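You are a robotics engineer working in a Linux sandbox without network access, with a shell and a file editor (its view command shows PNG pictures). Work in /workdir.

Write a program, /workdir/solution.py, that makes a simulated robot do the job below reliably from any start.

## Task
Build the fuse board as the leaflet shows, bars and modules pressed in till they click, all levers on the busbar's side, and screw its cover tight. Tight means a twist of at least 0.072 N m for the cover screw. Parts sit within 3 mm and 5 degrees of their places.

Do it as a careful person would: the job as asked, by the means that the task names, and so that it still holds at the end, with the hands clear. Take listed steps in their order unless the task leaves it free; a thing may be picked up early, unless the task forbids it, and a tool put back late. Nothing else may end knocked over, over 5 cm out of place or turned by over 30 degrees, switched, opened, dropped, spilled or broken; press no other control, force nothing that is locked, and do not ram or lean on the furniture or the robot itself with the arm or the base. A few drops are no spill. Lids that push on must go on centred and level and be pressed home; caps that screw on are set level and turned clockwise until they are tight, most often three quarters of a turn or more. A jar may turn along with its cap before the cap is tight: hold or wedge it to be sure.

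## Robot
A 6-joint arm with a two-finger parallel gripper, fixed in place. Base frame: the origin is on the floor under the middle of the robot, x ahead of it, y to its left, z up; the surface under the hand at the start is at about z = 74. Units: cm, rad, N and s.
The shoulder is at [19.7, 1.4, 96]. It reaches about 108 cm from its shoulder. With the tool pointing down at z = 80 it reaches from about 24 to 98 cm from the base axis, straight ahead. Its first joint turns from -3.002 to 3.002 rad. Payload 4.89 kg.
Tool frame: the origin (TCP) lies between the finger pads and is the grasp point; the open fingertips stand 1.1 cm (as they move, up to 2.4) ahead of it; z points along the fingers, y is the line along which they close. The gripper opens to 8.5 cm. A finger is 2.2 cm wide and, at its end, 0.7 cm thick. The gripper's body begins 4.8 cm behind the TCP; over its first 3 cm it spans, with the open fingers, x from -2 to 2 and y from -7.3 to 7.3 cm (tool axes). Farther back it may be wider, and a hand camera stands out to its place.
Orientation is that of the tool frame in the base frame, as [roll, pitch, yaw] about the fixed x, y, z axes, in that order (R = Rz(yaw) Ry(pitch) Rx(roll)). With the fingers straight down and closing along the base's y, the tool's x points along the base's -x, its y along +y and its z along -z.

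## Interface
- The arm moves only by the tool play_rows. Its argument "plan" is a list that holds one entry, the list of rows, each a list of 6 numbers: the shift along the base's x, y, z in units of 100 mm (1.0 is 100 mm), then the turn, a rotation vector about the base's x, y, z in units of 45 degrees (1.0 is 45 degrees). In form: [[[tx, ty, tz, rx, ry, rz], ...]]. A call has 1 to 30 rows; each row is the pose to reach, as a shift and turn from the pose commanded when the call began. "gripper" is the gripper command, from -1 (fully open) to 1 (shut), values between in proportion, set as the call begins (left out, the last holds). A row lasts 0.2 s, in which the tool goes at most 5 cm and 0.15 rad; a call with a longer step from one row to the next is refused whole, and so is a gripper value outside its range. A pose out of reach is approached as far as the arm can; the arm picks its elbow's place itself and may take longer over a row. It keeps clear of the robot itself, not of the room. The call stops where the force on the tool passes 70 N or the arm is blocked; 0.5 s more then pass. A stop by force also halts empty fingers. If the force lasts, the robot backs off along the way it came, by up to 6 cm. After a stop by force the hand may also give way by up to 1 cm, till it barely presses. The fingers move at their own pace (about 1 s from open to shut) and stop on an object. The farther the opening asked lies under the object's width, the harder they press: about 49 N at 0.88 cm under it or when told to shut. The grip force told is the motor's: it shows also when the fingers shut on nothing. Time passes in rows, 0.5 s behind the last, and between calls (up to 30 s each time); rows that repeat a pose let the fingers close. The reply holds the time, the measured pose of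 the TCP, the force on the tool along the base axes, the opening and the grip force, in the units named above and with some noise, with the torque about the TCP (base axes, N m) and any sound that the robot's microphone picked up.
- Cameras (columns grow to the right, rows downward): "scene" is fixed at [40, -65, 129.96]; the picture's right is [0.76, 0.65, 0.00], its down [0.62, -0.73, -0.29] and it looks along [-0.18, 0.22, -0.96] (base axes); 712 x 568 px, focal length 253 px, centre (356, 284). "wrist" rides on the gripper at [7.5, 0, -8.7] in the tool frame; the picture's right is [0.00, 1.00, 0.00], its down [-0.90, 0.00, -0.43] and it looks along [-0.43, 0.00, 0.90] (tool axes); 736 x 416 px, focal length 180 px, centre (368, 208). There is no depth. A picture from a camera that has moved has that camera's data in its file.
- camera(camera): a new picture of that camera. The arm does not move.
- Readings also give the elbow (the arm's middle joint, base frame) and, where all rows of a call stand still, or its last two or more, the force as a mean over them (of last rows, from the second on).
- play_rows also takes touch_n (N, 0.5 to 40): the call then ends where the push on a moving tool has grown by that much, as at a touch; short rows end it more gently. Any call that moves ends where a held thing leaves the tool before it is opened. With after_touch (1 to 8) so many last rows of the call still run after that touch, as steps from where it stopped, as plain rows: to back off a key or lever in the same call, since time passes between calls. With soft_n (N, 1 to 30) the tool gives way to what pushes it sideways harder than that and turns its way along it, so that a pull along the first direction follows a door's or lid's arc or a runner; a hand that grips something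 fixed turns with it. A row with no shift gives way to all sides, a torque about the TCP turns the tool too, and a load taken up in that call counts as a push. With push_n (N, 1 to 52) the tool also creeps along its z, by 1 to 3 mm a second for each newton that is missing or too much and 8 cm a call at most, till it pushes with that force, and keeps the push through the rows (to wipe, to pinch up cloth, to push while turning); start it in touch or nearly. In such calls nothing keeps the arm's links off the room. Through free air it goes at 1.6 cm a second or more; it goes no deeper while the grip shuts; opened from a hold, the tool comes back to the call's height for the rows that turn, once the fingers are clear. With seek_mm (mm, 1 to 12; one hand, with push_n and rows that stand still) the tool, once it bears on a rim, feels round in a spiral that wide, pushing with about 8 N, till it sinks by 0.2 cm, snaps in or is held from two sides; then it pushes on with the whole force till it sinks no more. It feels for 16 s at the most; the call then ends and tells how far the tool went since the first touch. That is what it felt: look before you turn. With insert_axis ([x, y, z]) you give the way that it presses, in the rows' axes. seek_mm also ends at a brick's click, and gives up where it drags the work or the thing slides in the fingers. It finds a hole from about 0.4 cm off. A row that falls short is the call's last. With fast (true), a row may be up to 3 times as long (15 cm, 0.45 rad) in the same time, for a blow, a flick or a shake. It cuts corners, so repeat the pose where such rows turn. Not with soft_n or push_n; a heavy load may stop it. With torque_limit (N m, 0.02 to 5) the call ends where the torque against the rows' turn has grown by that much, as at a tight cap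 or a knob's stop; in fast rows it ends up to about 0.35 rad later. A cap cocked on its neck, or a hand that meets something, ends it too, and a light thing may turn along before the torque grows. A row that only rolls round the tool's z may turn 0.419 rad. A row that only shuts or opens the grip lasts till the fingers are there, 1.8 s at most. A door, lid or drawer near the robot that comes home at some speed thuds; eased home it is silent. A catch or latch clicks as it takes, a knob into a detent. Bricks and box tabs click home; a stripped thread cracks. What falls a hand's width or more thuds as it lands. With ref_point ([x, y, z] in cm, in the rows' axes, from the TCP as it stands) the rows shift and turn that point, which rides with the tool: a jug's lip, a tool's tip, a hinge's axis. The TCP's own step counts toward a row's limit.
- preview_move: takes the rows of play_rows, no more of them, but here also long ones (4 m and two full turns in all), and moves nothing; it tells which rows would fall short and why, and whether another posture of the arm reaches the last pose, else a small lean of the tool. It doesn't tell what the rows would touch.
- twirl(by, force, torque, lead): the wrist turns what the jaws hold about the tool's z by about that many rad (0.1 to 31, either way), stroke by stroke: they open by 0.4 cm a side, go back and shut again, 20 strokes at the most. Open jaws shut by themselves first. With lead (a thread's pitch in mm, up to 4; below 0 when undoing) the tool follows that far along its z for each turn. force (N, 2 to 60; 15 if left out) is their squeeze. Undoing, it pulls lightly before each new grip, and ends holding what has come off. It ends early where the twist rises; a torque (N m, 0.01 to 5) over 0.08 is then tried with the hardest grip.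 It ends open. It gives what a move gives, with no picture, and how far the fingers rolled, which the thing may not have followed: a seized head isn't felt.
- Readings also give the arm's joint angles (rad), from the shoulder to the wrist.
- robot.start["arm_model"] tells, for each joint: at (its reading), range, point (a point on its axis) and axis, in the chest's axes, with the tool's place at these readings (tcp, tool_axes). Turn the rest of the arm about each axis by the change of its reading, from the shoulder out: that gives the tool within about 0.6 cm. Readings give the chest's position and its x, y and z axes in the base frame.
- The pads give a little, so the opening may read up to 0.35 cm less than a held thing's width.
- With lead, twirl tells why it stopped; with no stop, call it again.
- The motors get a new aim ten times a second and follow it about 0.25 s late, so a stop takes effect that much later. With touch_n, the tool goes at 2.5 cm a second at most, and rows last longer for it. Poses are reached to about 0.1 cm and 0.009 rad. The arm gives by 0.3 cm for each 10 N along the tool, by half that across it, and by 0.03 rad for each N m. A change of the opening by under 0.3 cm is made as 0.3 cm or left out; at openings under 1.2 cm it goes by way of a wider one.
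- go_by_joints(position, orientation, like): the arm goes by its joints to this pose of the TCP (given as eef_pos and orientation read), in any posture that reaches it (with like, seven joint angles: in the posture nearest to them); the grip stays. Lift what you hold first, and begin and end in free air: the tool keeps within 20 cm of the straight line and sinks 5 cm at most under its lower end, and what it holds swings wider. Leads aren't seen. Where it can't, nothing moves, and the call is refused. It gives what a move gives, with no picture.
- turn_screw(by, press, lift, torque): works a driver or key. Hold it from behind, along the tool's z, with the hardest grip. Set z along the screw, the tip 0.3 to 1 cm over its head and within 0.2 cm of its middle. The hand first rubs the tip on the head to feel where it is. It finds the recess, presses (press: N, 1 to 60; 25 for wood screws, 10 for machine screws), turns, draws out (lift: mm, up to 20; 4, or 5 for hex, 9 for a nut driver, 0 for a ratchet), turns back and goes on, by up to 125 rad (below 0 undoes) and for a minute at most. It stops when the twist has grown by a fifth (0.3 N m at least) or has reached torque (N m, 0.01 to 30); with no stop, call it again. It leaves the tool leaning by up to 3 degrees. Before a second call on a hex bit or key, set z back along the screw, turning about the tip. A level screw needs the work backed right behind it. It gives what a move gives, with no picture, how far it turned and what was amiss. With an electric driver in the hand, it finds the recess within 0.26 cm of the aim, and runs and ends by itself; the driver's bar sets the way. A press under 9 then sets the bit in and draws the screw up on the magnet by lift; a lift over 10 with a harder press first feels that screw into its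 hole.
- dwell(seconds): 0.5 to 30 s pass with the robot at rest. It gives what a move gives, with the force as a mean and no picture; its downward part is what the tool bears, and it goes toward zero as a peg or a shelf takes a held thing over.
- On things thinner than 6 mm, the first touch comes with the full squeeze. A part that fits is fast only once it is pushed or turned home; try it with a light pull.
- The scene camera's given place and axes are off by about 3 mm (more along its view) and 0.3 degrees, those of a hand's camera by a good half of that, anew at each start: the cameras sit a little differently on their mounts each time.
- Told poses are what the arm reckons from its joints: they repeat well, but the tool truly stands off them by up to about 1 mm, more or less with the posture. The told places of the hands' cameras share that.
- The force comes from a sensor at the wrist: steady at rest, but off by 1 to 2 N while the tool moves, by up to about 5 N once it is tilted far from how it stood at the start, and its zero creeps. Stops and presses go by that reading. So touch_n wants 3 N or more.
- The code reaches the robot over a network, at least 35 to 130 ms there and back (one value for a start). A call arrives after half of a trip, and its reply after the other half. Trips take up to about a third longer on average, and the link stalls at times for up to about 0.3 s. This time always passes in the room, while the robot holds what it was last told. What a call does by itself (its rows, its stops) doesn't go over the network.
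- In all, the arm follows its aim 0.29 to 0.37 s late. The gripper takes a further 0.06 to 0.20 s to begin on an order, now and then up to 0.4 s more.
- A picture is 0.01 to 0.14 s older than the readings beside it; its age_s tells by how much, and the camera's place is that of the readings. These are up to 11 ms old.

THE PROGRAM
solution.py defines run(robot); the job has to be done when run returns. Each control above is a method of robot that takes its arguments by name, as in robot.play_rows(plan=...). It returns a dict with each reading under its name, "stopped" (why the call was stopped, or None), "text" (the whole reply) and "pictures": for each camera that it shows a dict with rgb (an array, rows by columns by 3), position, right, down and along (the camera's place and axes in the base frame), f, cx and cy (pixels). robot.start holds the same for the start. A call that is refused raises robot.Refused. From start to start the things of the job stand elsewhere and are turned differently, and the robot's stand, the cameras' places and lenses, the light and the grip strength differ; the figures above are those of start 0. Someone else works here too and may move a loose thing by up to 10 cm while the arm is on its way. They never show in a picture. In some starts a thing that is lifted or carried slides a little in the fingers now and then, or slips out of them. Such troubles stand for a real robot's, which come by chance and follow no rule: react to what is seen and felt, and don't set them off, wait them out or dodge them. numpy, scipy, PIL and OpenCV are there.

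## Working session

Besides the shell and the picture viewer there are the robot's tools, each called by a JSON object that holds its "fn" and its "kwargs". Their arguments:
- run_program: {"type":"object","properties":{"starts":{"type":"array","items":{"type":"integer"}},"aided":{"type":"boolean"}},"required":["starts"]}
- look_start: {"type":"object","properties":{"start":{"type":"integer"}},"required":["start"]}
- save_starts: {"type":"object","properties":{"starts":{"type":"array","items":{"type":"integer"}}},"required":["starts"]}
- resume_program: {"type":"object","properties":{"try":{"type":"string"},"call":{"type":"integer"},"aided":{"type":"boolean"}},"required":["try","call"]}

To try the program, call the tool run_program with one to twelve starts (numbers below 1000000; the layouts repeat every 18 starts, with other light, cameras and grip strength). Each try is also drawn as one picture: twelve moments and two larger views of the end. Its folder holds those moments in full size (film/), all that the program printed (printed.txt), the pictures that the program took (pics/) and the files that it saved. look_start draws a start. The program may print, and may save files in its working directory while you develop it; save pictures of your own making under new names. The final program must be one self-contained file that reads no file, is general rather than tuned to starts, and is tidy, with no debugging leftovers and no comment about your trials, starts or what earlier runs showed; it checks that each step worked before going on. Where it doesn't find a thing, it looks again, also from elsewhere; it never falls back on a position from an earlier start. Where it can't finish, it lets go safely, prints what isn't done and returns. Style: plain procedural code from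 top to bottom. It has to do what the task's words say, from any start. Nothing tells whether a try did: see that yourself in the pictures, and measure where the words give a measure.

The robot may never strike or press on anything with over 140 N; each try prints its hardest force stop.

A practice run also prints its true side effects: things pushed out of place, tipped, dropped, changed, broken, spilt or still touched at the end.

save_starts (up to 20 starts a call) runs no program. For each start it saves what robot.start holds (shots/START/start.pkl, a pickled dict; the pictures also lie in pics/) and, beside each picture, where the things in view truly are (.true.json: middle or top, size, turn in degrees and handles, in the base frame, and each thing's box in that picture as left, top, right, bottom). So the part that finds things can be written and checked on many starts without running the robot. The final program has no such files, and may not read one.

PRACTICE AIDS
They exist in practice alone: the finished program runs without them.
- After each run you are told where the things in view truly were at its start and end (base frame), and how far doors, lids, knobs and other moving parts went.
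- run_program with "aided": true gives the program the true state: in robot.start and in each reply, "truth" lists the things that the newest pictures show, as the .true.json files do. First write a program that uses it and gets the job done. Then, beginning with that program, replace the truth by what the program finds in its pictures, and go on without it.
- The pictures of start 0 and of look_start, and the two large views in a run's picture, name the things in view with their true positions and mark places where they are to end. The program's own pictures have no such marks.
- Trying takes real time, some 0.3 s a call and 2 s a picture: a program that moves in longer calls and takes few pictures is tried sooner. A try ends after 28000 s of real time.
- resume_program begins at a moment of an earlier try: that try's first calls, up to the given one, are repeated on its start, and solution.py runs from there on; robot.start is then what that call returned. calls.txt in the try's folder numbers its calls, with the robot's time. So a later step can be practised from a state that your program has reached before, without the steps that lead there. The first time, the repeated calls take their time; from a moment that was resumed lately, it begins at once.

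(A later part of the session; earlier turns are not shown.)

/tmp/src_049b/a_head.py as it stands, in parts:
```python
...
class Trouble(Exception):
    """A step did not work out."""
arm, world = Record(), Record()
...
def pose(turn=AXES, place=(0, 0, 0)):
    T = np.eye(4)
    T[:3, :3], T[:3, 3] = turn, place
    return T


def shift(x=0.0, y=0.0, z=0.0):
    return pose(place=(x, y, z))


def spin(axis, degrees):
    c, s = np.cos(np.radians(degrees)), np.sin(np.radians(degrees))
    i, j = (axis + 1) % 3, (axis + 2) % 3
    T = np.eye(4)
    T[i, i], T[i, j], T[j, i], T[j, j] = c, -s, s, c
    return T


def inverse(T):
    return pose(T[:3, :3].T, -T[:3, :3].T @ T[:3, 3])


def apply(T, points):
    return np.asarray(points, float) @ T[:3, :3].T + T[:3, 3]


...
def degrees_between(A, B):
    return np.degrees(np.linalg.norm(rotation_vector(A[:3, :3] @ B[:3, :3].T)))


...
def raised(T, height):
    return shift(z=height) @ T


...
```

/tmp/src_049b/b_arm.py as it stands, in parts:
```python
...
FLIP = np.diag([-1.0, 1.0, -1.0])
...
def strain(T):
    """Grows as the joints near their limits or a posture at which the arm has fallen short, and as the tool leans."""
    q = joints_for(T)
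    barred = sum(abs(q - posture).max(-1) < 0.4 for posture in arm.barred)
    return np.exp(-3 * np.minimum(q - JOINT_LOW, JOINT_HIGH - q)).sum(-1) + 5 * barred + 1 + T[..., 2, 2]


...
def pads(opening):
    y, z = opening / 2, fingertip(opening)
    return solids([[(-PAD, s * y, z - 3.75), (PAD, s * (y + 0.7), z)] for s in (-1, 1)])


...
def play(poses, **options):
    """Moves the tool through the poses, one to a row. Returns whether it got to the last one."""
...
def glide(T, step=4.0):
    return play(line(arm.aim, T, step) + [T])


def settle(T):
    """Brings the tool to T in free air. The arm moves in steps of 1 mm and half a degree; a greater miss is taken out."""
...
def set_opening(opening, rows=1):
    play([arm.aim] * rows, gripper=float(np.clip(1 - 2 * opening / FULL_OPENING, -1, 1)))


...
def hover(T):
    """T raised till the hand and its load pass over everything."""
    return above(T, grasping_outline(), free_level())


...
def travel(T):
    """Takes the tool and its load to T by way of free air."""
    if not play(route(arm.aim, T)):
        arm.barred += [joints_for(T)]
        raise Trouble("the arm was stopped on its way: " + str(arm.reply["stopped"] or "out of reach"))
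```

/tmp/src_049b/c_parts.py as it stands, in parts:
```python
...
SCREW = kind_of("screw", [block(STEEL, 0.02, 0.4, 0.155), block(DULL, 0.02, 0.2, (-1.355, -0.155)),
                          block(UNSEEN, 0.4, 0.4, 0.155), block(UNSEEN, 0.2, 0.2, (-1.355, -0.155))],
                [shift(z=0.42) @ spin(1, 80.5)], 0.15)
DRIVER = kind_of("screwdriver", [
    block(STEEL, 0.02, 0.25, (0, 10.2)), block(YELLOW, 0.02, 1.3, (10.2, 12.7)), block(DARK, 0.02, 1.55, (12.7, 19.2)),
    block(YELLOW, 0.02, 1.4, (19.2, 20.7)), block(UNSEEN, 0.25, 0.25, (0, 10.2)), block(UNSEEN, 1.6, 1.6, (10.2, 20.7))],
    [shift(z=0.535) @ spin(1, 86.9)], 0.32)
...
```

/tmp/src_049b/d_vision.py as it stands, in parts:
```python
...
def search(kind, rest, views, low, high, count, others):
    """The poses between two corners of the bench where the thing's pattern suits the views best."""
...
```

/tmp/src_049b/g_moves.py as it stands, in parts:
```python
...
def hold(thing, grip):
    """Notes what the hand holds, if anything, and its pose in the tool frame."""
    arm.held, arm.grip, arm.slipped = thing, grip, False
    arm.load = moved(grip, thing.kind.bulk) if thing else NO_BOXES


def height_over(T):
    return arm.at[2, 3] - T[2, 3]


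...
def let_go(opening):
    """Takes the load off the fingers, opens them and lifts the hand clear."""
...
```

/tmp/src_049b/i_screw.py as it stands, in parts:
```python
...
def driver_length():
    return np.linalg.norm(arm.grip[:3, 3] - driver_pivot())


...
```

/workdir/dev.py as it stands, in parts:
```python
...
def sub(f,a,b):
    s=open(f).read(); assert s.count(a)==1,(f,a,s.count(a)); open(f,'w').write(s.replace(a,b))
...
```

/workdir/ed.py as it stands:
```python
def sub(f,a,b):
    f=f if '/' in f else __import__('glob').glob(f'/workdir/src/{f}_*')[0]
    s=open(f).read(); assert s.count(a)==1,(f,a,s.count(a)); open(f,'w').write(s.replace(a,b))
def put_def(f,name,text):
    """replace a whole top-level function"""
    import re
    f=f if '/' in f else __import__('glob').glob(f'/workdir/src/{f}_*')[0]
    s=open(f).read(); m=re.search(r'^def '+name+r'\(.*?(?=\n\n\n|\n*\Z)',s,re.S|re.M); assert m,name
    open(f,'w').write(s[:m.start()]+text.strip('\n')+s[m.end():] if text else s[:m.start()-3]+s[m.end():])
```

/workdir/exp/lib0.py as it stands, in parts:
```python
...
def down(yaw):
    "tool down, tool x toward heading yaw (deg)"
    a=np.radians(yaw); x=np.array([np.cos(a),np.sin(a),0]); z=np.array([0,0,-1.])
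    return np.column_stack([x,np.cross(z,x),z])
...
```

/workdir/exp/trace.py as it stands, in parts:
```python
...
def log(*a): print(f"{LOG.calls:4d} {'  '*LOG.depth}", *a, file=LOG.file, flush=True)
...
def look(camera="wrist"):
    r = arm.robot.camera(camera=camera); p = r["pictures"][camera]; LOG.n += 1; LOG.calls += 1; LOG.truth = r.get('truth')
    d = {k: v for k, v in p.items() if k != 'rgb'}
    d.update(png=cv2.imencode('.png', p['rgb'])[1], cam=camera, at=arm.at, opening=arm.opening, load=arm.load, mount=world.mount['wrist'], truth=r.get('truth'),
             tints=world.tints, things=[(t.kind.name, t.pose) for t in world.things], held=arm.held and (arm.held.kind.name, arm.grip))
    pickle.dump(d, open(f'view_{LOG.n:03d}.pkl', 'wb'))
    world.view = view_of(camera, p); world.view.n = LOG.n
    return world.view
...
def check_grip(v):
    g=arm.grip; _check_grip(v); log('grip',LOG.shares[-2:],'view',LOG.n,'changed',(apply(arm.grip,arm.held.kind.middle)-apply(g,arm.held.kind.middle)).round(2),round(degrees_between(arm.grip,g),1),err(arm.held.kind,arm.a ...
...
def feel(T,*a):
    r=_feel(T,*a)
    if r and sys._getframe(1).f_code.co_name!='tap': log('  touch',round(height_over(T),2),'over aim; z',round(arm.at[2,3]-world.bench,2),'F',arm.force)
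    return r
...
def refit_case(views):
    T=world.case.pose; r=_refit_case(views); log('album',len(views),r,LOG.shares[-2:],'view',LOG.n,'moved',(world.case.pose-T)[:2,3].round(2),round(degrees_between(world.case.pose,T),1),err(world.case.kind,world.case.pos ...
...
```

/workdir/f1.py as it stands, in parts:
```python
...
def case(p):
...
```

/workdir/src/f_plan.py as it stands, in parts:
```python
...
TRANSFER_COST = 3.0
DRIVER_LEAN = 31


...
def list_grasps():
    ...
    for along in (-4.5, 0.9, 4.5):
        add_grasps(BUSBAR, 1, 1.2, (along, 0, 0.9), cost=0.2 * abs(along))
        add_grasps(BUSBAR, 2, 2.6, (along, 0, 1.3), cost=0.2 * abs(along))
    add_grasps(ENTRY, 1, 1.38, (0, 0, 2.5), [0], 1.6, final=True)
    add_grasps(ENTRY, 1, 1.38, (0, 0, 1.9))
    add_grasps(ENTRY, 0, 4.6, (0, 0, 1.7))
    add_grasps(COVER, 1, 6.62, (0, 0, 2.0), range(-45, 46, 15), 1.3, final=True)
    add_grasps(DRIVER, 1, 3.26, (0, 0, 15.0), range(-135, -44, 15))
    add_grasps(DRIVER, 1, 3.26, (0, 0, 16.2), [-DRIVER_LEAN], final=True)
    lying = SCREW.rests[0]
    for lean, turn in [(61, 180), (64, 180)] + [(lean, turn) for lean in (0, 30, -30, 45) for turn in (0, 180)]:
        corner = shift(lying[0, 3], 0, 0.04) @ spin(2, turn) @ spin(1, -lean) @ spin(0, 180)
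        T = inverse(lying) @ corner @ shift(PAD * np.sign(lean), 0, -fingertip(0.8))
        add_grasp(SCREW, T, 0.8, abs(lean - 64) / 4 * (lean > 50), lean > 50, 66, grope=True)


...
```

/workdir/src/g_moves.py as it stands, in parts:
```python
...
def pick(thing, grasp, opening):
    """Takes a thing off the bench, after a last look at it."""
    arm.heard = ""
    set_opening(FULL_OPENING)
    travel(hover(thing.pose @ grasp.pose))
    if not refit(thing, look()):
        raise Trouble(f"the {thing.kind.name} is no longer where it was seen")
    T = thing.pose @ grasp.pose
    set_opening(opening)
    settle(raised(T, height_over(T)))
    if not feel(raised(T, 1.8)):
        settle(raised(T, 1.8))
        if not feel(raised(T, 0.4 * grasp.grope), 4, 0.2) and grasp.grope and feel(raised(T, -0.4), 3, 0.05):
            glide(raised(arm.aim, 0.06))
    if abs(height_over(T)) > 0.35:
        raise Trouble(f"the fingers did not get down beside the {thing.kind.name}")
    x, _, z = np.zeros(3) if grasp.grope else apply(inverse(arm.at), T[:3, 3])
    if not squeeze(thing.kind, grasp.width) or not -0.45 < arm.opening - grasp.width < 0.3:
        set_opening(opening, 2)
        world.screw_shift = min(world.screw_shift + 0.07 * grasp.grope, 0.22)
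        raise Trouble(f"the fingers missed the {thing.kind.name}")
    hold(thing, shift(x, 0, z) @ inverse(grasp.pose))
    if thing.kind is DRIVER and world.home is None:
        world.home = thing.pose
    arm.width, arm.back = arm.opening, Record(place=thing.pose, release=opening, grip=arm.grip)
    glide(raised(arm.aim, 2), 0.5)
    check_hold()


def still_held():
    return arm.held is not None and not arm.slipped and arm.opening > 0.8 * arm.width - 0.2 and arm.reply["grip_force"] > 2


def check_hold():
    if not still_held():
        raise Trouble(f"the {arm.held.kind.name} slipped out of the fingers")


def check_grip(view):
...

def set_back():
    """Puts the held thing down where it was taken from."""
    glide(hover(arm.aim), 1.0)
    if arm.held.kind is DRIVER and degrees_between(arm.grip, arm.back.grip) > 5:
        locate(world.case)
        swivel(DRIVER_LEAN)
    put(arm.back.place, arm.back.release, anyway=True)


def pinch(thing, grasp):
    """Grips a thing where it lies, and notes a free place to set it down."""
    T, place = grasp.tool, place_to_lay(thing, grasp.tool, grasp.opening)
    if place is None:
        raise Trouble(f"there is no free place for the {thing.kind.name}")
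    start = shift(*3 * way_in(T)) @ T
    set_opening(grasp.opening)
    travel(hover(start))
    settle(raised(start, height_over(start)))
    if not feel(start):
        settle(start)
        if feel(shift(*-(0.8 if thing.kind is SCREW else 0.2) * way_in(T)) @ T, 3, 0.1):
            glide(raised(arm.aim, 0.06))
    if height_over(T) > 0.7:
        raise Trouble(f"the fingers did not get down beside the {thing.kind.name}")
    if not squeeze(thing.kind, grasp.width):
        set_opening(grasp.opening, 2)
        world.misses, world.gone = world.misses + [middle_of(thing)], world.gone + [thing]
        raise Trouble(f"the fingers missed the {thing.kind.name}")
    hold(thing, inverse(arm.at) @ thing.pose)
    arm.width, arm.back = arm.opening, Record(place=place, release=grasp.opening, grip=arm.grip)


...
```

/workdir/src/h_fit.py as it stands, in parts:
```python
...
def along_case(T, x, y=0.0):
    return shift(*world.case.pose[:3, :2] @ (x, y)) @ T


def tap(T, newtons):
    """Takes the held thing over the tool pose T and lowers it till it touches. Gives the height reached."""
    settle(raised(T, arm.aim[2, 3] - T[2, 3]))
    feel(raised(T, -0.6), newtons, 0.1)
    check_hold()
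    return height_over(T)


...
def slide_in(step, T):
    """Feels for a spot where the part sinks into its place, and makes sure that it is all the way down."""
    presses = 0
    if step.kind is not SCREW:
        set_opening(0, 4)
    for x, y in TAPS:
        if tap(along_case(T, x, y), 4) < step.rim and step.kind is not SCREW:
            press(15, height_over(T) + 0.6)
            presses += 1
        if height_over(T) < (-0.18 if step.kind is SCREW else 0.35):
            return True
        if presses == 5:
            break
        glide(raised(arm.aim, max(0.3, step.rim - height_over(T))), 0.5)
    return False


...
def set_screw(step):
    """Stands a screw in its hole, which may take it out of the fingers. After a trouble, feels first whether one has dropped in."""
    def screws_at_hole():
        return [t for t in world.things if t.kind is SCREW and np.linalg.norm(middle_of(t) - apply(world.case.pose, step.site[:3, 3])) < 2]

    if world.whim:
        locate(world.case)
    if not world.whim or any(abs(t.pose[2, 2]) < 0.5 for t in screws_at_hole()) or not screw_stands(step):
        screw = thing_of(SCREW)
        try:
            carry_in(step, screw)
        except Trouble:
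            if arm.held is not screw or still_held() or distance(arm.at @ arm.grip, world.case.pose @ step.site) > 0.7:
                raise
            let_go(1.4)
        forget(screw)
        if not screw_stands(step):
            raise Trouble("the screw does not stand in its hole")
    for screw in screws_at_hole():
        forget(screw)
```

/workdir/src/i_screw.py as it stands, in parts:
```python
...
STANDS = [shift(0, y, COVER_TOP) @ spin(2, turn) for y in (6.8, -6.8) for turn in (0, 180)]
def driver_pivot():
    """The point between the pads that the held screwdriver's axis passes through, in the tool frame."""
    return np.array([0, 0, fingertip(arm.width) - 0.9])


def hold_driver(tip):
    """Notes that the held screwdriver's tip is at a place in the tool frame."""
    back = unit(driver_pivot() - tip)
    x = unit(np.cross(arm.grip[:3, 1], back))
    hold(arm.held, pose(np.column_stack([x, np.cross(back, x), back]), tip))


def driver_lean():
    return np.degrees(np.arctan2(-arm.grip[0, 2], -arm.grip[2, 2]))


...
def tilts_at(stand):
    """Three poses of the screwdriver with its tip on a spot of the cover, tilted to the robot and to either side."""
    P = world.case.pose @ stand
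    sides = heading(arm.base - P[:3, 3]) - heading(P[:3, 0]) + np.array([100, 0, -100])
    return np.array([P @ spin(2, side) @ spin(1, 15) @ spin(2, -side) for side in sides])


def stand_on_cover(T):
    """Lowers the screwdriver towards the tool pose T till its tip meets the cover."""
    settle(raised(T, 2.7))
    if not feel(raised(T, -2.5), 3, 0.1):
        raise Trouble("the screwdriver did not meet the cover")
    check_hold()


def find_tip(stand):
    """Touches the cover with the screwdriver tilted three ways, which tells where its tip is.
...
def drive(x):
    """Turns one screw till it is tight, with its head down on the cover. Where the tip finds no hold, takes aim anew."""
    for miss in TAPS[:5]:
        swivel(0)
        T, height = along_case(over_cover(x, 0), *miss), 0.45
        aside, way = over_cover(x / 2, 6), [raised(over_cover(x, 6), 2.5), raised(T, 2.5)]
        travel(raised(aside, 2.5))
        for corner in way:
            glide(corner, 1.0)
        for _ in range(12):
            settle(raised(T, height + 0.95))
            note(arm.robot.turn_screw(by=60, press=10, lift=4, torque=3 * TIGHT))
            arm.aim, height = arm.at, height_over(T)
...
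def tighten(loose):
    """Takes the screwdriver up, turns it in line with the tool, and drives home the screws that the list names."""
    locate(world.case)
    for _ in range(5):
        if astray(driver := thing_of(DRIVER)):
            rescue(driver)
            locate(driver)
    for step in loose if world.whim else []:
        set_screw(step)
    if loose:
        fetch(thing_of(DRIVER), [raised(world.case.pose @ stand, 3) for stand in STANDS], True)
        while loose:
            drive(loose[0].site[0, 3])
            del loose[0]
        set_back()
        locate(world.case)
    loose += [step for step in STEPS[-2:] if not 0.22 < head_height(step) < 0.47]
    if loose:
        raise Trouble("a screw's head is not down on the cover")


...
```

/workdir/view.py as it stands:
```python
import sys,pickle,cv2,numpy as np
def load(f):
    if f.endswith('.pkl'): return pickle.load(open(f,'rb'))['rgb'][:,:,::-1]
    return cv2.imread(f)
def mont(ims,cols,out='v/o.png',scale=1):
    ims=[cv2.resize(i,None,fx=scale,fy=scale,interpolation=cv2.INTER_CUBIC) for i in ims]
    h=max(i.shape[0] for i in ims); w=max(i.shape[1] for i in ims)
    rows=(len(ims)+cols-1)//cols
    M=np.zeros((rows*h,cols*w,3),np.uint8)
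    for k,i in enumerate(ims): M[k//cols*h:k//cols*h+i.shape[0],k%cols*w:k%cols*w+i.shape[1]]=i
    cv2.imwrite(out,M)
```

```bash
cd /workdir && cat > t105.py <<'EOF'
import re,glob,numpy as np,pickle
rows=[]
for f in sorted(glob.glob('runs/04[5-9]_*/log.txt')+glob.glob('runs/050_*/log.txt')):
    L=open(f).read().split('\n')
    for i,l in enumerate(L):
        if re.search(r'plan (earth|neutral) bar last False w 8.0',l):
            seg=L[i+1:i+8]; e=None; out=''
            for s in seg:
                m=re.search(r'refit .* bar True (\S+) view (\d+) .*err \[(.*?)\] tyaw (\S+)',s)
                if m and e is None: e=np.array(m.group(3).split(),float); yaw=float(m.group(4)); sh=m.group(1); v=m.group(2)
                if 'touch' in s and 'over aim' in s: out+=' touch'+s.split('touch')[1][:6]
                if ' pick ' in s: out+=' '+s.split(' pick ')[1][:50]; break
            if e is not None:
                a=np.radians(yaw); rows.append((f[5:17],v,sh,round(e[0]*np.cos(a)+e[1]*np.sin(a),2),round(-e[0]*np.sin(a)+e[1]*np.cos(a),2),out))
print(len(rows))
for r in sorted(rows,key=lambda r:abs(r[3])): print(*r)
EOF
python3 t105.py | cut -c1-120
```

```text
99
045_start111 41 0.55 0.0 -0.28  neutral bar w 7.99 grip 21.1
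046_start120 43 0.61 -0.0 -0.21  neutral bar w 8.01 grip 20.8
046_start121 53 0.67 0.0 -0.02  earth bar w 8.01 grip 18.0
048_start132 59 0.75 -0.0 -0.14  earth bar w 8.0 grip 20.4
045_start115 52 0.56 0.01 -0.06  neutral bar w 8.0 grip 28.5
046_start120 37 0.76 0.01 -0.17  neutral bar w 8.01 grip 21.3
046_start122 35 0.82 0.01 -0.13  neutral bar w 8.0 grip 20.2
046_start123 58 0.8 0.01 -0.12  earth bar w 8.0 grip 20.3
046_start124 55 0.77 0.01 -0.08  neutral bar w 7.99 grip 16.5
048_start132 46 0.47 -0.01 -0.1  neutral bar w 8.0 grip 20.6
048_start135 39 0.75 -0.01 -0.04  neutral bar w 7.99 grip 22.0
048_start135 52 0.65 -0.01 -0.13  TROUBLE the fingers missed the earth bar
050_start144 52 0.83 -0.01 0.03  earth bar w 8.01 grip 28.7
050_start145 41 0.74 0.01 -0.15  neutral bar w 8.0 grip 20.4
050_start148 66 0.72 0.01 -0.01  earth bar w 8.01 grip 18.8
045_start108 41 0.61 -0.02 -0.07  earth bar w 8.01 grip 17.0
045_start114 48 0.8 0.02 0.04  neutral bar w 8.01 grip 20.9
046_start124 37 0.62 -0.02 -0.16  neutral bar w 7.99 grip 17.0
046_start125 54 0.78 0.02 -0.08  earth bar w 8.0 grip 24.7
050_start139 65 0.69 0.02 0.07  earth bar w 8.01 grip 17.5
050_start148 60 0.67 0.02 -0.06  touch 0.87  TROUBLE the fingers did not get down beside the ea
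045_start117 54 0.71 -0.03 -0.01  earth bar w 7.99 grip 21.7
048_start126 52 0.78 0.03 -0.1  earth bar w 8.02 grip 15.6
048_start128 64 0.61 -0.03 0.15  earth bar w 8.01 grip 20.6
048_start135 58 0.76 -0.03 -0.06  earth bar w 7.99 grip 25.7
050_start137 54 0.77 0.03 -0.04  earth bar w 8.0 grip 19.0
050_start144 30 0.62 -0.03 -0.17  neutral bar w 8.01 grip 26.1
050_start144 45 0.68 -0.03 -0.14  earth bar w 8.01 grip 28.8
050_start145 54 0.79 -0.03 -0.12  earth bar w 8.0 grip 20.3
045_start110 48 0.77 -0.04 -0.14  earth bar w 8.0 grip 26.8
045_start118 43 0.51 0.04 -0.12  neutral bar w 8.0 grip 18.7
046_start123 49 0.84 -0.04 -0.07  TROUBLE the fingers missed the earth bar
046_start129 66 0.62 0.04 -0.21  neutral bar w 8.01 grip 18.2
046_start129 79 0.68 0.04 -0.13  earth bar w 8.01 grip 16.3
048_start136 70 0.77 -0.04 -0.29  earth bar w 7.99 grip 23.7
050_start141 51 0.71 0.04 0.05  earth bar w 8.0 grip 19.6
050_start149 57 0.52 -0.04 -0.06  neutral bar w 8.0 grip 22.6
045_start108 31 0.54 -0.05 -0.05  neutral bar w 8.01 grip 17.2
046_start133 36 0.8 0.05 0.0  neutral bar w 8.0 grip 15.7
046_start133 46 0.6 0.05 -0.2  earth bar w 8.0 grip 16.3
050_start137 41 0.76 0.05 -0.01  neutral bar w 8.0 grip 17.4
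050_start141 38 0.61 -0.05 -0.11  neutral bar w 8.0 grip 20.2
050_start142 71 0.6 -0.05 -0.03  earth bar w 8.0 grip 23.4
045_start116 32 0.77 0.06 -0.08  neutral bar w 8.0 grip 19.6
046_start120 81 0.46 -0.06 -0.16  earth bar w 8.01 grip 20.8
048_start126 33 0.71 -0.06 -0.06  TROUBLE the neutral bar slipped out of the fingers
048_start130 106 0.56 -0.06 -0.04  neutral bar w 7.99 grip 22.1
050_start137 60 0.73 -0.06 -0.07  earth bar w 8.0 grip 18.5
050_start138 47 0.5 -0.06 0.2  neutral bar w 7.99 grip 22.2
050_start146 54 0.81 -0.06 -0.19  earth bar w 8.01 grip 19.3
045_start112 53 0.72 -0.07 -0.09  earth bar w 8.01 grip 26.0
045_start115 62 0.47 -0.07 -0.22  earth bar w 8.0 grip 28.3
046_start121 43 0.79 -0.07 -0.03  neutral bar w 8.01 grip 17.2
046_start127 36 0.77 -0.07 -0.12  neutral bar w 7.99 grip 26.1
048_start143 84 0.52 -0.07 -0.18  earth bar w 8.0 grip 18.4
045_start111 54 0.59 0.08 -0.22  earth bar w 7.99 grip 20.9
045_start114 41 0.8 -0.08 -0.07  neutral bar w 8.01 grip 22.5
045_start114 61 0.83 -0.08 -0.09  earth bar w 8.01 grip 21.0
045_start116 42 0.81 -0.08 -0.07  earth bar w 8.0 grip 19.5
046_start123 36 0.6 0.08 -0.13  neutral bar w 8.0 grip 20.9
046_start125 41 0.79 -0.08 -0.22  neutral bar w 8.0 grip 25.4
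046_start131 55 0.77 -0.08 -0.17  earth bar w 7.99 grip 17.6
048_start128 39 0.74 -0.08 -0.12  neutral bar w 8.01 grip 19.8
048_start134 32 0.79 0.08 -0.19  neutral bar w 8.0 grip 30.4
048_start134 42 0.78 -0.08 -0.01  earth bar w 8.0 grip 28.0
050_start146 35 0.83 -0.08 -0.1  TROUBLE the fingers missed the neutral bar
050_start149 76 0.58 0.08 -0.16  earth bar w 8.0 grip 22.8
045_start113 44 0.8 0.09 -0.04  neutral bar w 8.0 grip 24.2
046_start122 48 0.5 0.09 -0.13  earth bar w 8.0 grip 19.7
046_start127 49 0.66 -0.09 0.0  earth bar w 7.99 grip 26.5
048_start126 39 0.72 -0.09 -0.11  neutral bar w 8.02 grip 15.5
048_start136 49 0.75 -0.09 -0.27  neutral bar w 7.99 grip 23.4
048_start140 48 0.63 -0.09 -0.22  earth bar w 7.99 grip 25.8
050_start138 57 0.73 0.09 -0.21  earth bar w 7.99 grip 18.3
050_start146 41 0.8 -0.09 -0.15  neutral bar w 8.01 grip 19.4
045_start110 35 0.68 0.1 -0.15  neutral bar w 8.0 grip 26.6
046_start120 53 0.85 -0.1 -0.1  earth bar w 8.01 grip 20.7
046_start122 45 0.82 -0.1 -0.04  earth bar w 8.0 grip 20.5
046_start124 68 0.69 0.1 -0.05  earth bar w 7.99 grip 16.0
048_start140 35 0.84 0.1 -0.09  neutral bar w 7.99 grip 26.5
045_start112 40 0.82 -0.11 -0.09  neutral bar w 8.01 grip 23.9
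045_start119 59 0.5 0.11 -0.05  earth bar w 7.99 grip 17.6
048_start147 40 0.5 0.11 -0.15  neutral bar w 7.99 grip 22.6
050_start137 67 0.73 -0.11 0.07  earth bar w 8.0 grip 17.8
045_start117 44 0.88 0.12 -0.07  neutral bar w 7.99 grip 22.2
045_start119 46 0.49 0.12 -0.09  neutral bar w 7.99 grip 17.3
046_start131 42 0.8 -0.13 -0.09  neutral bar w 7.99 grip 17.8
050_start142 55 0.5 0.13 -0.18  neutral bar w 8.0 grip 23.8
045_start113 57 0.51 0.14 -0.07  earth bar w 8.0 grip 24.0
045_start115 43 0.82 0.14 -0.09  TROUBLE the fingers missed the neutral bar
048_start147 53 0.51 0.14 -0.16  earth bar w 7.99 grip 22.2
050_start148 47 0.57 0.14 -0.13  neutral bar w 8.01 grip 18.9
048_start130 119 0.5 0.16 0.0  earth bar w 7.99 grip 21.9
050_start139 58 0.69 -0.16 -0.27  earth bar w 8.01 grip 17.7
048_start143 71 0.73 0.17 -0.04  neutral bar w 8.0 grip 18.4
050_start138 40 0.81 0.18 -0.05  neutral bar w 7.99 grip 17.9
050_start149 70 0.69 0.21 -0.08  TROUBLE the fingers missed the earth bar
050_start139 48 0.76 0.28 -0.27  neutral bar w 8.01 grip 17.5
050_start148 63 0.39 3.16 -0.01  touch 0.7 o TROUBLE the fingers did not get down beside the ea
```

```bash
cd /workdir && for rv in 048_start135:52 050_start148:60 046_start123:49 050_start146:35 045_start115:43 050_start149:70; do r=${rv%:*}; v=${rv#*:}; echo "== $rv"; grep -B1 -A7 "refit.* bar True .* view $v " runs/$r/log.txt | sed 's/  */ /g' | grep -v "neighb\| find " | cut -c1-170; done; grep -h -A8 '"earth bar' shots/0/pics/*scene*.true.json | tr -d '\n ' | cut -c1-300
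```

```text
== 048_start135:52
 216 plan earth bar last False w 8.0 back [0. 0.87 0.5 ] open 8.5/8.5 to [ 41.99 -36.99 74. ] yaw 135.0 up [0. 0. 1.] q [-1.4 0.7 1.9 1.8 0.8 0.6]
 219 refit earth bar True 0.65 view 52 moved [-0.08 -0.1 ] 0.0 err [-0.06 -0.12 0. ] tyaw -24.0 tilt 90
 229 . [ 28.44 -48.32 76.22] F [-0.68 0.67 9.75] w 5.81 stopped in row 2: the held thing left the tool; the commanded pose is now the measured one []
 239 . [ 28.37 -48.44 76.64] F [-1.11 1.27 11.52] w 1.96 stopped in row 3: the held thing left the tool; the commanded pose is now the measured one []
 245 pick TROUBLE the fingers missed the earth bar
 245 install TROUBLE the fingers missed the earth bar
 246 recover done
 248 album 1 True [0.69, 0.69] view 53 moved [ 0.01 -0. ] 0.0 err [ 0.05 -0.05 0. ] tyaw -138.0 tilt 0
== 050_start148:60
 251 plan earth bar last False w 8.0 back [0. 0.71 0.71] open 8.5/8.5 to [ 70.99 -10.01 74. ] yaw -135.0 up [0. 0. 1.] q [-0.5 1.1 0.9 1.2 1.3 0.2]
 254 refit earth bar True 0.67 view 60 moved [-0.01 0. ] 0.1 err [-0.06 -0.02 0. ] tyaw -90.0 tilt 90
 261 touch 0.87 over aim; z 2.72 F [ 3.8 -3.4 1. ]
 261 pick TROUBLE the fingers did not get down beside the earth bar
 261 install TROUBLE the fingers did not get down beside the earth bar
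 262 recover done
 264 album 1 True [0.57, 0.57] view 61 moved [ 0.01 -0.02] 0.0 err [ 0.01 -0.02 0. ] tyaw -134.0 tilt 0
== 046_start123:49
 221 plan earth bar last False w 8.0 back [0. 0.71 0.71] open 8.5/8.5 to [ 60.99 -58. 74. ] yaw 120.0 up [0. 0. 1.] q [-1.2 1. 1.2 2.1 0.8 -1.8]
 224 refit earth bar True 0.84 view 49 moved [-0. 0.01] 0.1 err [ 0.02 -0.08 0. ] tyaw 45.0 tilt 90
 241 . [ 15.62 -63.6 76.41] F [ 3.63 0.19 16.67] w 3.56 stopped in row 2: the held thing left the tool; the commanded pose is now the measured one []
 251 pick TROUBLE the fingers missed the earth bar
 251 install TROUBLE the fingers missed the earth bar
 252 recover done
 254 refit case True 0.7 view 50 moved [-0.01 0.01] 0.1 err [-0.04 -0.09 0. ] tyaw -133.0 tilt 0
 256 confirm earth bar False view 51 [ 14.16 -62.11 74.6 ] yaw 45.0 up [0. 1. 0.] err [-1.28 -6.68 0. ] tyaw 46.0 tilt 90
== 050_start146:35
 119 plan neutral bar last False w 8.0 back [0. 0.71 0.71] open 8.5/8.5 to [89. 15.01 74. ] yaw 150.0 up [0. 0. 1.] q [-0.2 1. 1.4 2.7 0.8 2. ]
 122 refit neutral bar True 0.83 view 35 moved [-0.11 0.03] 0.0 err [-0.12 0.05 0. ] tyaw -75.0 tilt 90
 137 . [88.32 14.87 76.28] F [-1.58 3.64 9.09] w 3.84 stopped in row 2: the held thing left the tool; the commanded pose is now the measured one []
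 148 pick TROUBLE the fingers missed the neutral bar
 148 install TROUBLE the fingers missed the neutral bar
 149 recover done
 152 album 1 True [0.83, 0.83] view 36 moved [ 0.02 -0.01] 0.0 err [0.01 0.14 0. ] tyaw -133.0 tilt 0
== 045_start115:43
 144 plan neutral bar last False w 8.0 back [0. 0.71 0.71] open 8.5/8.5 to [ 70.01 -15.99 74. ] yaw -45.0 up [0. 0. 1.] q [-0.2 1. 1.2 1.7 2.2 -0.8]
 147 refit neutral bar True 0.82 view 43 moved [-0.01 0. ] 0.2 err [-0.15 0.06 0. ] tyaw -170.0 tilt 90
 159 . [ 12.91 -53.87 76.24] F [-2.97 2.06 10.51] w 5.12 stopped in row 2: the held thing left the tool; the commanded pose is now the measured one []
 173 pick TROUBLE the fingers missed the neutral bar
 173 install TROUBLE the fingers missed the neutral bar
 174 recover done
 176 refit case True 0.59 view 44 moved [-0.03 -0.01] 0.0 err [-0.14 0.05 0. ] tyaw -143.0 tilt 0
 178 confirm neutral bar False view 45 [ 13.27 -55.74 74.6 ] yaw -169.7 up [0. 1. 0.] err [ 0.15 -7.64 0. ] tyaw -167.0 tilt 90
== 050_start149:70
 305 plan earth bar last False w 8.0 back [0. 0.71 0.71] open 8.5/8.5 to [75. 2. 74.] yaw 105.0 up [0. 0. 1.] q [-0.3 0.8 2. 3.6 1.2 -0.4]
 308 refit earth bar True 0.69 view 70 moved [0.21 0.11] 0.2 err [0.21 0.09 0. ] tyaw 45.0 tilt 90
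 324 . [75.81 1.61 76.24] F [-0.68 -0.3 10.16] w 4.99 stopped in row 3: the held thing left the tool; the commanded pose is now the measured one []
 338 pick TROUBLE the fingers missed the earth bar
 338 install TROUBLE the fingers missed the earth bar
 339 recover done
 341 album 1 True [0.71, 0.71] view 71 moved [-0.01 0.01] 0.0 err [0.02 0.12 0. ] tyaw -135.0 tilt 0
{"time_s":0.0,"things":[{"name":"fuseboardcase","centre":[63.1,-48.6,77.7],"size":[30.0,22.4,7.4],"yaw":126.0,"tilt":0,"foot_top_z":[74.0,81.4],"box":[431,298,572,460]},{"name":"cableentry","centre":[54.0,-28.2,75.7],"size":[4.6,1.4,3.4],"yaw":-23.0,"tilt":0,"foot_top_z":[74.0,77.4],"box":[490,261,5
```

```bash
cd /workdir && grep -h "seat screw" runs/04[6-9]_*/log.txt runs/050_*/log.txt | awk '{print $5}' | sort -n | uniq -c | tr '\n' ';' | sed 's/  */ /g'; echo; grep -h "seat cover\|seat cable" runs/04[6-9]_*/log.txt runs/050_*/log.txt | awk '{print $3, ($3=="cable"?$6:$5)}' | sort | uniq -c | tr '\n' ';' | sed 's/  */ /g'; echo; grep -B7 -A4 "seat screw" runs/050_start145/log.txt | sed 's/  */ /g' | cut -c1-150 | head -30
```

```text
 4 -0.42; 4 -0.40; 3 -0.39; 2 -0.38; 2 -0.37; 2 -0.35; 4 -0.34; 3 -0.33; 3 -0.32; 4 -0.31; 3 -0.30; 6 -0.29; 3 -0.28; 3 -0.27; 1 -0.26; 2 -0.25; 2 -0.22; 1 -0.21; 1 -0.20; 1 -0.17; 1 -0.15;
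 8 cable -0.00; 9 cable -0.01; 2 cable -0.02; 8 cable -0.03; 3 cable -0.04; 1 cable -0.10; 1 cable -0.25; 1 cable -0.31; 1 cable -0.42; 1 cable -0.46; 4 cable 0.00; 5 cable 0.01; 6 cable 0.02; 4 cable 0.03; 2 cable 0.04; 1 cable 0.27; 1 cable 0.34; 1 cable 0.35; 1 cover -0.01; 1 cover -0.04; 1 cover -0.05; 1 cover -0.06; 3 cover -0.07; 2 cover -0.12; 1 cover -0.14; 1 cover -0.17; 1 cover -0.19; 3 cover -0.22; 3 cover -0.23; 3 cover -0.24; 2 cover -0.25; 4 cover -0.27; 1 cover -0.29; 1 cover -0.33; 1 cover -0.60; 1 cover 0.00; 2 cover 0.02; 1 cover 0.06; 1 cover 0.17;
 915 refit screw True 0.64 view 160 moved [0. 0.] 0.0 
 921 touch 0.31 over aim; z 2.02 F [0.8 1.6 1.8]
 924 pick screw w 0.9 grip 19.2
 927 grip [] view 161 changed [0. 0. 0.] 0.0 
 927 refit case True 0.56 view 161 moved [-0.02 -0.05] 0.1 err [-0.02 0.02 0. ] tyaw 145.0 tilt 0
 931 tap 0.09 at [11.74 -0.05 8.79] F [0.9 1. 0.3]
 934 tap -0.31 at [11.67 -0.13 8.39] F [0.7 1.4 0.6]
 934 seat screw h -0.31 off [-0.03 -0.13]
 942 touch 0.71 over aim; z 10.96 F [ 1.2 0.6 -0.3]
 944 head_height 0.81
 944 set_screw DONE screw t 2036 real 1957 cpu 112 mem 524
 953 find case [(0.63, [58.8, -36.4])]
--
 980 plan screw last True w 0.8 back [-0.28 -0. 0.96] open 2.4/1.4 to [ 68.37 -43.07 82.7 ] yaw -155.1 up [0. 0. 1.] q [-0.7 0.9 1.1 1.8 1.8 2. ]
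 983 refit screw True 0.64 view 170 moved [0. 0.] 0.0 
 989 touch 0.29 over aim; z 2.0 F [0.6 1.2 1.5]
 992 pick screw w 0.9 grip 31.3
 994 grip [] view 171 changed [0. 0. 0.] 0.0 
 994 refit case True 0.55 view 171 moved [ 0.04 -0.03] 0.0 err [0.04 0.02 0. ] tyaw 145.0 tilt 0
 998 tap -0.39 at [-11.68 -0.05 8.31] F [ 0.8 -0.2 -0.2]
 998 seat screw h -0.39 off [ 0.02 -0.05]
1008 head_height 0.18
1008 set_screw TROUBLE the screw does not stand in its hole
1009 recover done
1011 find case [(0.71, [58.5, -37.3])]
```

```bash
cd /workdir && cat src/e_world.py
```

```text
# ---------------------------------------------------------------- finding things

MAP_CORNER, MAP_SIZE = (-20, -100), (120, 200)
STOCK = [(CASE, 1), (COVER, 1), (LEAFLET, 1), (DRIVER, 1), (MAIN_SWITCH, 1), (LEAKAGE_SWITCH, 1), (EARTH_BAR, 1), (NEUTRAL_BAR, 1),
         (GREEN_BREAKER, 2), (BLUE_BREAKER, 2), (ORANGE_BREAKER, 2), (BUSBAR, 1), (BLANK, 1), (ENTRY, 2), (SCREW_STAND, 1), (SCREW, 2)]


def obstacles(*but):
    """The room that the things on the bench take, but for those named."""
    return np.vstack([NO_BOXES] + [moved(t.pose, t.kind.bulk) for t in world.things if t not in (arm.held, *world.gone, *but)])


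def free_level():
    """The height over which there is nothing but the leaflet."""
    boxes = obstacles(*[t for t in world.things if t.kind is LEAFLET])
    return max([world.bench + world.headroom, *(boxes[:, 2] + extent(boxes)[:, 2] + 1.5)])


def middle_of(thing):
    return apply(thing.pose, thing.kind.middle)


def astray(thing):
    """Whether a thing lies otherwise than in one of its rests on the bench."""
    return not any((abs(raised(thing.pose, -world.bench) - rest)[2] < (0.01, 0.01, 0.01, 0.1)).all() for rest in thing.kind.rests)


def look(camera="wrist"):
    world.view = view_of(camera, arm.robot.camera(camera=camera)["pictures"][camera])
    return world.view


def vantage(place, away, lean, side, roll):
    """The tool pose whose camera is so far from the place, leaning from over it to a side counted from the robot's."""
    return (pose(place=place) @ spin(2, heading(arm.base - place) + side) @ spin(1, lean) @ spin(2, roll - side)
            @ tool_down((0, 0, 0), 0) @ shift(*(-CAMERA - (0, 0, away))))


def look_from(choices):
    """A view from the first of these tool poses that is free; None if there is none."""
    boxes, outline = obstacles(), grasping_outline()
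    for T in choices:
        high = hover(T)
        if reachable(T) and reachable(high) and gap(np.vstack([moved(T, outline), moved(high, outline), arm_outline(T)]), boxes) > 1.5:
            travel(T)
            return look()
    return None


def look_at(place, away, rolls=(0, 60, -60, 120, -120)):
    """A view of a place from as straight above as may be; after a trouble, from a little aside."""
    side, least = (world.dice.uniform(-90, 90), 9) if world.whim else (0, 0)
    return look_from(vantage(place, away + more, lean, side * (lean == least), roll)
                     for lean in (least, 12, 24, 36) for more in (0, 5) for roll in rolls)


def bench_outline(views):
    """The rectangle of the bench's size with the most wood just inside its front and side edges, and the least just outside them."""
    length, depth, half, fits = 120, 70, 130, []
    wood = np.sqrt(plan_view(views, WARMTH, np.r_[arm.base[:2] - half, world.bench], (2 * half, 2 * half), 1.0))
    for yaw in np.arange(-100, 100, 0.5):
        frame = spin(2, yaw) @ shift(15, -half)
        turned = cv2.warpAffine(wood, (shift(half, half) @ frame)[:2, [0, 1, 3]], (100, 2 * half), flags=cv2.WARP_INVERSE_MAP | cv2.INTER_LINEAR)
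        front, side = (cv2.boxFilter(cv2.Sobel(turned, -1, *way, ksize=5), -1, size, anchor=(0, 0), normalize=False)
                       for way, size in (((1, 0), (1, length)), ((0, 1), (30, 1))))
        score = (front + side)[:-length] - side[length:]
        y, x = np.unravel_index(score.argmax(), score.shape)
        fits.append((score.max(), pose(place=arm.base) @ frame @ shift(x, y)))
    corners = apply(max(fits, key=lambda f: f[0])[1], [(0, 0, 0), (depth, 0, 0), (depth, length, 0), (0, length, 0)])
    return np.float32(corners[:, :2])


def bench_bounds(margin):
    """Two corners that span the bench, as far as the arm reaches, and a margin."""
    return np.maximum(world.outline.min(0), arm.base[:2] - 108) - margin, np.minimum(world.outline.max(0), arm.base[:2] + 108) + margin


def sweep(radius, away=34):
    """Looks down on the bench from places along an arc about the robot."""
    places = [np.r_[arm.base[:2] + radius * spin(2, a)[:2, 0], world.bench] for a in np.arange(-90, 90, np.degrees(away * 0.62 / radius))]
    places = [p for p in places if cv2.pointPolygonTest(world.outline, tuple(p[:2]), True) > -6]
    if places and np.linalg.norm(places[-1] - arm.at[:3, 3]) < np.linalg.norm(places[0] - arm.at[:3, 3]):
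        places.reverse()
    world.views += filter(None, [look_at(place, away) for place in places])


def find(kind, views, low, high, others, count=1):
    """Up to so many poses at which the views show a thing of this kind, each with its score, the best first."""
    rated, found = [], []
    for rest in kind.rests:
        for T in search(kind, rest, views, low, high, 4 + 3 * count, others):
            sharpest = sorted(views, key=lambda v: -sample(v.weight, project(v, apply(T, [kind.middle])))[0, 0])[:12 if kind is LEAFLET else 4]
            T, share = register(kind, [T], sharpest, others, 2.5 * kind.grain)
            if repeats(kind, T) and share > 0.25:
                T, share = fit(kind, best_along(kind, T, sharpest[0], others), sharpest, others, reaches=[1.5])
            if kind is ENTRY and T[2, 2] < 0.5:
                T = right_way_up(T, sharpest, others)
            rated.append((share * likeness(kind, T, views, others), T))
    for score, T in sorted(rated, key=lambda r: -r[0]):
        if len(found) < count and score > 0.05 and gap(moved(T, kind.bulk), others) > (0 if kind is SCREW else -0.3):
            found.append((score, T))
            others = np.vstack([others, moved(T, kind.bulk)])
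    return found


def take_stock(stock):
    """Adds the things of these kinds that the survey's views show."""
    for kind, count in stock:
        for score, T in find(kind, world.views, *bench_bounds(3), obstacles(), count):
            world.things += [Record(kind=kind, pose=T, score=score)] * bool(score > 0.15 or kind.radius < 15)


def calibrate(case):
    """Finds how the hand's camera sits on its mount, and the bench's height, from views of the case all round."""
    place = middle_of(case)
    views = [look_from(vantage(place, 24 + more, lean, side, roll + turn) for more in (0, 6) for turn in (0, 25, -25))
             for lean, side, roll in ((0, 0, 0), (30, 0, 80), (28, -90, 140), (28, 90, -80), (15, 0, -140))]
    views = [view for view in views if view]
    found = find(CASE, views, place[:2] - 14, place[:2] + 14, NO_BOXES) if len(views) > 1 else []
    if not found:
        raise Trouble("the case was not seen well enough")
    T, reaches = align(CASE, found[0][1], views, NO_BOXES, 0.5), (4, 3, 2, 1.5, 1.5, 1.5)
    T, _ = fit(CASE, T, views, freedom=np.eye(6)[[0, 1, 2, 5]], reaches=reaches, mount=True)
    if abs(T[2, 3] - world.bench) > 0.3:
        world.bench = T[2, 3]
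    T[2, 3] = world.bench
    case.pose, _ = fit(CASE, T, views, reaches=reaches[2:], mount=True)


def survey():
    """Looks the bench over, and lists what is on it."""
    for radius in (56, 42, 68):
        world.outline = bench_outline(world.views)
        sweep(radius)
        world.things = []
        take_stock(STOCK[:3])
        if {CASE, LEAFLET} <= {thing.kind for thing in world.things}:
            break
    else:
        raise Trouble("the case and the leaflet were not found")
    world.case = world.things[0]
    calibrate(world.case)
    sweep(82)
    world.outline = bench_outline(world.views)
    world.things = [world.case]
    take_stock(STOCK[1:])
    if not any(thing.kind is LEAFLET for thing in world.things):
        raise Trouble("the leaflet was not found")
    world.headroom, world.smears = 12.0, plan_view(world.views, STEEL, np.r_[arm.base[:2] + MAP_CORNER, world.bench], MAP_SIZE, 1.0)
    for thing in world.things:
        doubtful = thing.kind is SCREW or thing.kind.grasps and thing.score < 0.3
        if doubtful and not confirm(thing, thing.pose) and not seek(thing, world.views):
            forget(thing)
    for kind, count in STOCK:
        missing = count - sum(thing.kind is kind for thing in world.things) if kind.grasps else 0
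        world.things += filter(seek_everywhere, [Record(kind=kind, pose=UPRIGHT) for _ in range(missing)])
    world.views = []


def refit(thing, view):
    """Corrects a thing's pose from one view. Returns whether it is still where it was thought to be.
    Long, thin things keep their place lengthwise."""
    kind, known = thing.kind, thing.pose
    if kind is SCREW:
        return sample(view.shades[STEEL], project(view, apply(known, np.outer([-1.1, -0.8, -0.5, -0.2, 0], UP)))).mean() > 100
    T, share = register(kind, [known], [view], np.vstack([obstacles(thing), moved(arm.at, arm.load)]), 0.5)
    if share > 0.36:
        thing.pose = T @ shift(*(inverse(T) @ known)[:3, 3] * (repeats(kind, T), False, kind is DRIVER))
    return share > 0.36 and np.linalg.norm(middle_of(thing) - apply(known, kind.middle)) < 0.6


def refit_case(views):
    """Corrects the case's pose from views of it. Returns whether they bore it out.
    Many of its edges would still fit after a push, so it is also sought anew by its colours."""
    case, others = world.case, obstacles(world.case)
    found = find(case.kind, views, case.pose[:2, 3] - 12, case.pose[:2, 3] + 12, NO_BOXES)
    T, share = register(case.kind, [case.pose] + [T for _, T in found], views, others, 1.0)
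    if share > 0.3:
        case.pose = T
    return share > 0.3


def confirm(thing, T):
    """Looks closely at where a thing is thought to rest. Returns whether it does."""
    kind, place = thing.kind, apply(T, thing.kind.middle)
    view, least = look_at(place, 15 + kind.radius), 0.15 if kind in (CASE, EARTH_BAR, NEUTRAL_BAR, DRIVER) else 0.33
    if view and kind is SCREW:
        T = screw_in(view, place, obstacles(thing))
    else:
        found = find(kind, [view], place[:2] - 3, place[:2] + 3, obstacles(thing)) if view else []
        T = found[0][1] if found and found[0][0] > least else None
    if T is not None:
        thing.pose = T
    return T is not None


def seek(thing, views, place=np.zeros(3), around_it=300):
    """Looks closely at the likeliest spots that the views show for a thing, till it is found."""
    low, high = np.clip([place[:2] - around_it, place[:2] + around_it], *bench_bounds(3))
    count = 8 if thing.kind is SCREW and around_it > 30 else 4
    return (low < high - 2).all() and any(confirm(thing, T) for _, T in find(thing.kind, views, low, high, obstacles(thing), count))


def seek_nearby(thing):
    place = np.r_[middle_of(thing)[:2], world.bench]
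    views = list(filter(None, [look_at(place, 32, rolls) for rolls in ((-70, -30, 0), (70, 30, 0))]))
    mark_gone(views, place)
    return seek(thing, views, place, 16)


def seek_everywhere(thing):
    for away, radii in ((34, (56, 82)), (24, (48, 62, 76, 90))):
        world.views = [look("scene")]
        for radius in radii:
            sweep(radius, away)
        if seek(thing, world.views):
            return True
    return False


def locate(thing):
    """Makes sure of a thing's pose by a close look. If it isn't there, looks around it, then all over the bench."""
    if thing is world.case:
        view = look_at(thing.pose[:3, 3], 32)
        found = view and refit_case([view]) or seek_nearby(thing) or seek_everywhere(thing)
    else:
        found = not astray(thing) and thing not in world.gone and confirm(thing, thing.pose) or find_again(thing)
    if not found:
        raise Trouble(f"the {thing.kind.name} was not found")


def forget(thing):
    world.things, world.gone = ([t for t in things if t is not thing] for things in (world.things, world.gone))


def mark_gone(views, place):
    """Notes the loose things near a place that the views show to have left their spots."""
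    for thing in world.things:
        kind, others = thing.kind, obstacles(thing)
        if kind.grasps and kind is not SCREW and thing is not arm.held and np.linalg.norm(middle_of(thing) - place) < 18 + kind.radius:
            clear = [view for view in views if in_sight(view, apply(thing.pose, kind.points), others).mean() > 0.75]
            if clear and fit(kind, thing.pose, clear, others)[1] < (0.12 if kind is DRIVER else 0.22):
                world.gone.append(thing)


def find_the_gone():
    """Finds anew the things that have left their spots."""
    for _ in world.things:
        if world.gone:
            find_again(world.gone[0])


def thing_of(kind):
    """The loose thing of a kind to take next: one that lies astray, else the nearest. If none is known, looks for one."""
    if not any(thing.kind is kind for thing in world.things):
        locate(Record(kind=kind, pose=raised(world.case.pose, 10)))
    return min((t for t in world.things if t.kind is kind), key=lambda t: (not astray(t), np.linalg.norm(middle_of(t) - arm.base)))
```

```bash
cd /workdir && cp -r src /tmp/src_050 && cat > /tmp/e1.py <<'EOF'
import sys; sys.path.insert(0,'/workdir')
from ed import *
sub('f','(0, 0, 16.2), [-DRIVER_LEAN]','(0, 0, DRIVER_GRIP), [-DRIVER_LEAN]')
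sub('f','DRIVER_LEAN = 31\n','DRIVER_LEAN, DRIVER_GRIP = 31, 16.7\n')
put_def('g','squeeze','''
def squeeze(kind, width, least=0.2):
    """Closes the fingers on a thing as hard as carrying it needs; long things need the most.
    Returns whether they met it before the least opening; closing further on a thing that lies askew would shoot it out."""
    step = 0.9 if kind.radius > 7 else 0.4
    for opening in np.arange(width - step, -step, -step):
        set_opening(opening, 3)
        if arm.reply["grip_force"] > 15 or arm.opening < least:
            break
    return arm.opening > least
''')
sub('g','''    if not squeeze(thing.kind, grasp.width) or not -0.45 < arm.opening - grasp.width < 0.3:
''','''    slack = 0.2 * world.whim if thing.kind is DRIVER and grasp.final else 0.45
    if not squeeze(thing.kind, grasp.width, grasp.width - slack) or arm.opening > grasp.width + 0.3:
''')
put_def('g','still_held','''
def still_held():
    return arm.held is not None and not arm.slipped and arm.opening > 0.2 and arm.reply["grip_force"] > 2
''')
put_def('g','check_hold','''
def check_hold():
    if not still_held() or arm.opening < 0.8 * arm.width - 0.2:
        raise Trouble(f"the {arm.held.kind.name} slipped")
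''')
put_def('g','put','''
def lower(place, opening, anyway=False):
    """Lowers the held thing on to its place on the bench, and lets it go."""
    thing, T = arm.held, place @ inverse(arm.grip)
    touched = height_over(T) > 0.9 and feel(raised(T, 0.8)) or feel(raised(T, -0.6), 3, 0.08)
    check_hold()
    if "out of reach" in arm.reply["text"] or not (anyway or touched and height_over(T) < 0.8):
        raise Trouble(f"the {thing.kind.name} did not come down on the bench")
    glide(raised(arm.aim, 0.05))
    let_go(opening)
    thing.pose = shift(*(thing.pose - place)[:2, 3]) @ place


def put(place, opening, anyway=False):
    """Carries the held thing to a place on the bench and sets it down."""
    travel(hover(place @ inverse(arm.grip)))
    check_grip(look())
    T = place @ inverse(arm.grip)
    settle(raised(T, height_over(T)))
    lower(place, opening, anyway)
''')
put_def('g','set_back','''
def set_back():
    """Puts the held thing down where it was taken from."""
    glide(hover(arm.aim), 1.0)
    if arm.held.kind is DRIVER and degrees_between(arm.grip, arm.back.grip) > 5:
        lay_driver()
    else:
        put(arm.back.place, arm.back.release, anyway=True)
''')
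sub('g','(0.8 if thing.kind is SCREW else 0.2)','(0.8 if thing.kind in (SCREW, DRIVER) else 0.2)')
sub('h','''        if tap(along_case(T, x, y), 4) < step.rim and step.kind is not SCREW:
''','''        if 0.12 < tap(along_case(T, x, y), 4) < step.rim and step.kind is not SCREW:
''')
sub('h','''        if height_over(T) < (-0.18 if step.kind is SCREW else 0.35):
            return True
''','''        if height_over(T) < (-0.18 if step.kind is SCREW else 0.35):
            glide(raised(arm.aim, 0.15 * (step.kind is SCREW)))
            return True
''')
sub('i','''def driver_lean():''','''def driver_length():
    """How far from its tip the screwdriver is held."""
    return np.linalg.norm(driver_pivot() - arm.grip[:3, 3])


def driver_lean():''')
put_def('i','swivel','''
def swivel():
    """Lets the screwdriver turn between the loosened fingers, its tip on the cover, till it is in line with the tool."""
    grasps = [shift(z=21) @ spin(1, -angle) @ pose(FLIP) for angle in (0, DRIVER_LEAN)]
    stand = min(STANDS, key=lambda S: strain(tilts_at(S)[:, None] @ grasps).sum())
    travel(hover(world.case.pose @ stand @ inverse(arm.grip)))
    if not refit_case([look()]):
        raise Trouble("the case is no longer where it was seen")
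    glide(hover(world.case.pose @ stand @ inverse(arm.grip)))
    for _ in range(4):
        find_tip(stand)
        if abs(driver_length() - DRIVER_GRIP + 0.3) > 0.7 + 0.3 * world.whim:
            raise Trouble("the screwdriver slid along in the fingers")
        turn, pivot = driver_lean(), pose(place=driver_pivot())
        if abs(turn) < 1.2:
            break
        stand_on_cover(world.case.pose @ stand @ inverse(arm.grip))
        tip = apply(arm.at, arm.grip[:3, 3])
        set_opening(arm.opening - 0.28, 3)
        glide(raised(arm.aim, -0.55), 0.3)
        start = arm.aim
        play([start @ pivot @ spin(1, a) @ inverse(pivot) for a in np.linspace(0, turn, 3 + int(abs(turn) / 2))])
        set_opening(0, 3)
        hold_driver(apply(inverse(arm.at), tip))
        glide(raised(arm.aim, 2.5), 0.5)


def lay_driver():
    """Lowers the screwdriver over its place with the tool as it stood for the pick: the tip lands first, and the handle turns between the pads."""
    grip = arm.back.grip @ shift(z=DRIVER_GRIP - driver_length())
    T = arm.back.place @ inverse(grip)
    travel(hover(T))
    feel(raised(T, 1), 15, 0.3)
    hold(arm.held, grip)
    lower(arm.back.place, arm.back.release, anyway=True)
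''')
sub('i','        swivel(0)\n','        swivel()\n')
EOF
python3 /tmp/e1.py; grep -h "find_tip\|swivel" runs/04[5-9]_*/log.txt runs/050_*/log.txt | grep " len " | awk '{for(i=1;i<=NF;i++) if($i=="len") print $(i+1)}' | sort -n | awk '{printf "%.1f\n",$1}' | uniq -c | tr '\n' ';' | sed 's/  */ /g'; echo; for r in runs/046_* runs/048_*; do echo -n "$(basename $r): "; grep -h "find_tip tip" $r/log.txt | awk '{for(i=1;i<=NF;i++) if($i=="len") printf "%s/%s ", $(i-1),$(i+1)}'; echo; done | cut -c1-200; sed -n '/^def layouts/,/^def /p' dev.py
```

```text
 3 14.1; 3 14.2; 2 14.7; 8 14.9; 3 15.1; 5 15.2; 1 15.4; 4 15.6; 5 15.7; 4 15.8; 5 15.9; 10 16.0; 10 16.1; 8 16.2; 7 16.3; 6 16.4; 20 16.5; 21 16.6; 18 16.7; 11 16.8; 8 16.9; 4 17.0; 4 17.1; 9 17.2; 2 17.3; 3 17.4; 12 17.5; 8 17.6; 2 17.7; 1 17.8; 4 17.9; 2 18.1;
046_start120: 
046_start121: 
046_start122: 
046_start123: 
046_start124: 
046_start125: 
046_start127: 
046_start129: 
046_start131: 
046_start133: 
048_start126: 
048_start128: 
048_start130: 
048_start132: 
048_start134: 
048_start135: 
048_start136: 
048_start140: 
048_start143: 
048_start147: 
def layouts():
    for dr in sorted(glob.glob('/workdir/runs/02[45]_*')):
        reset(); w=LW(dr+'/world.pkl'); s=P(dr+'/start.pkl'); arm.base=np.array(s['chest position'])+6*np.array(s['chest axes'][0])
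        yield dr
def sub(f,a,b):
```

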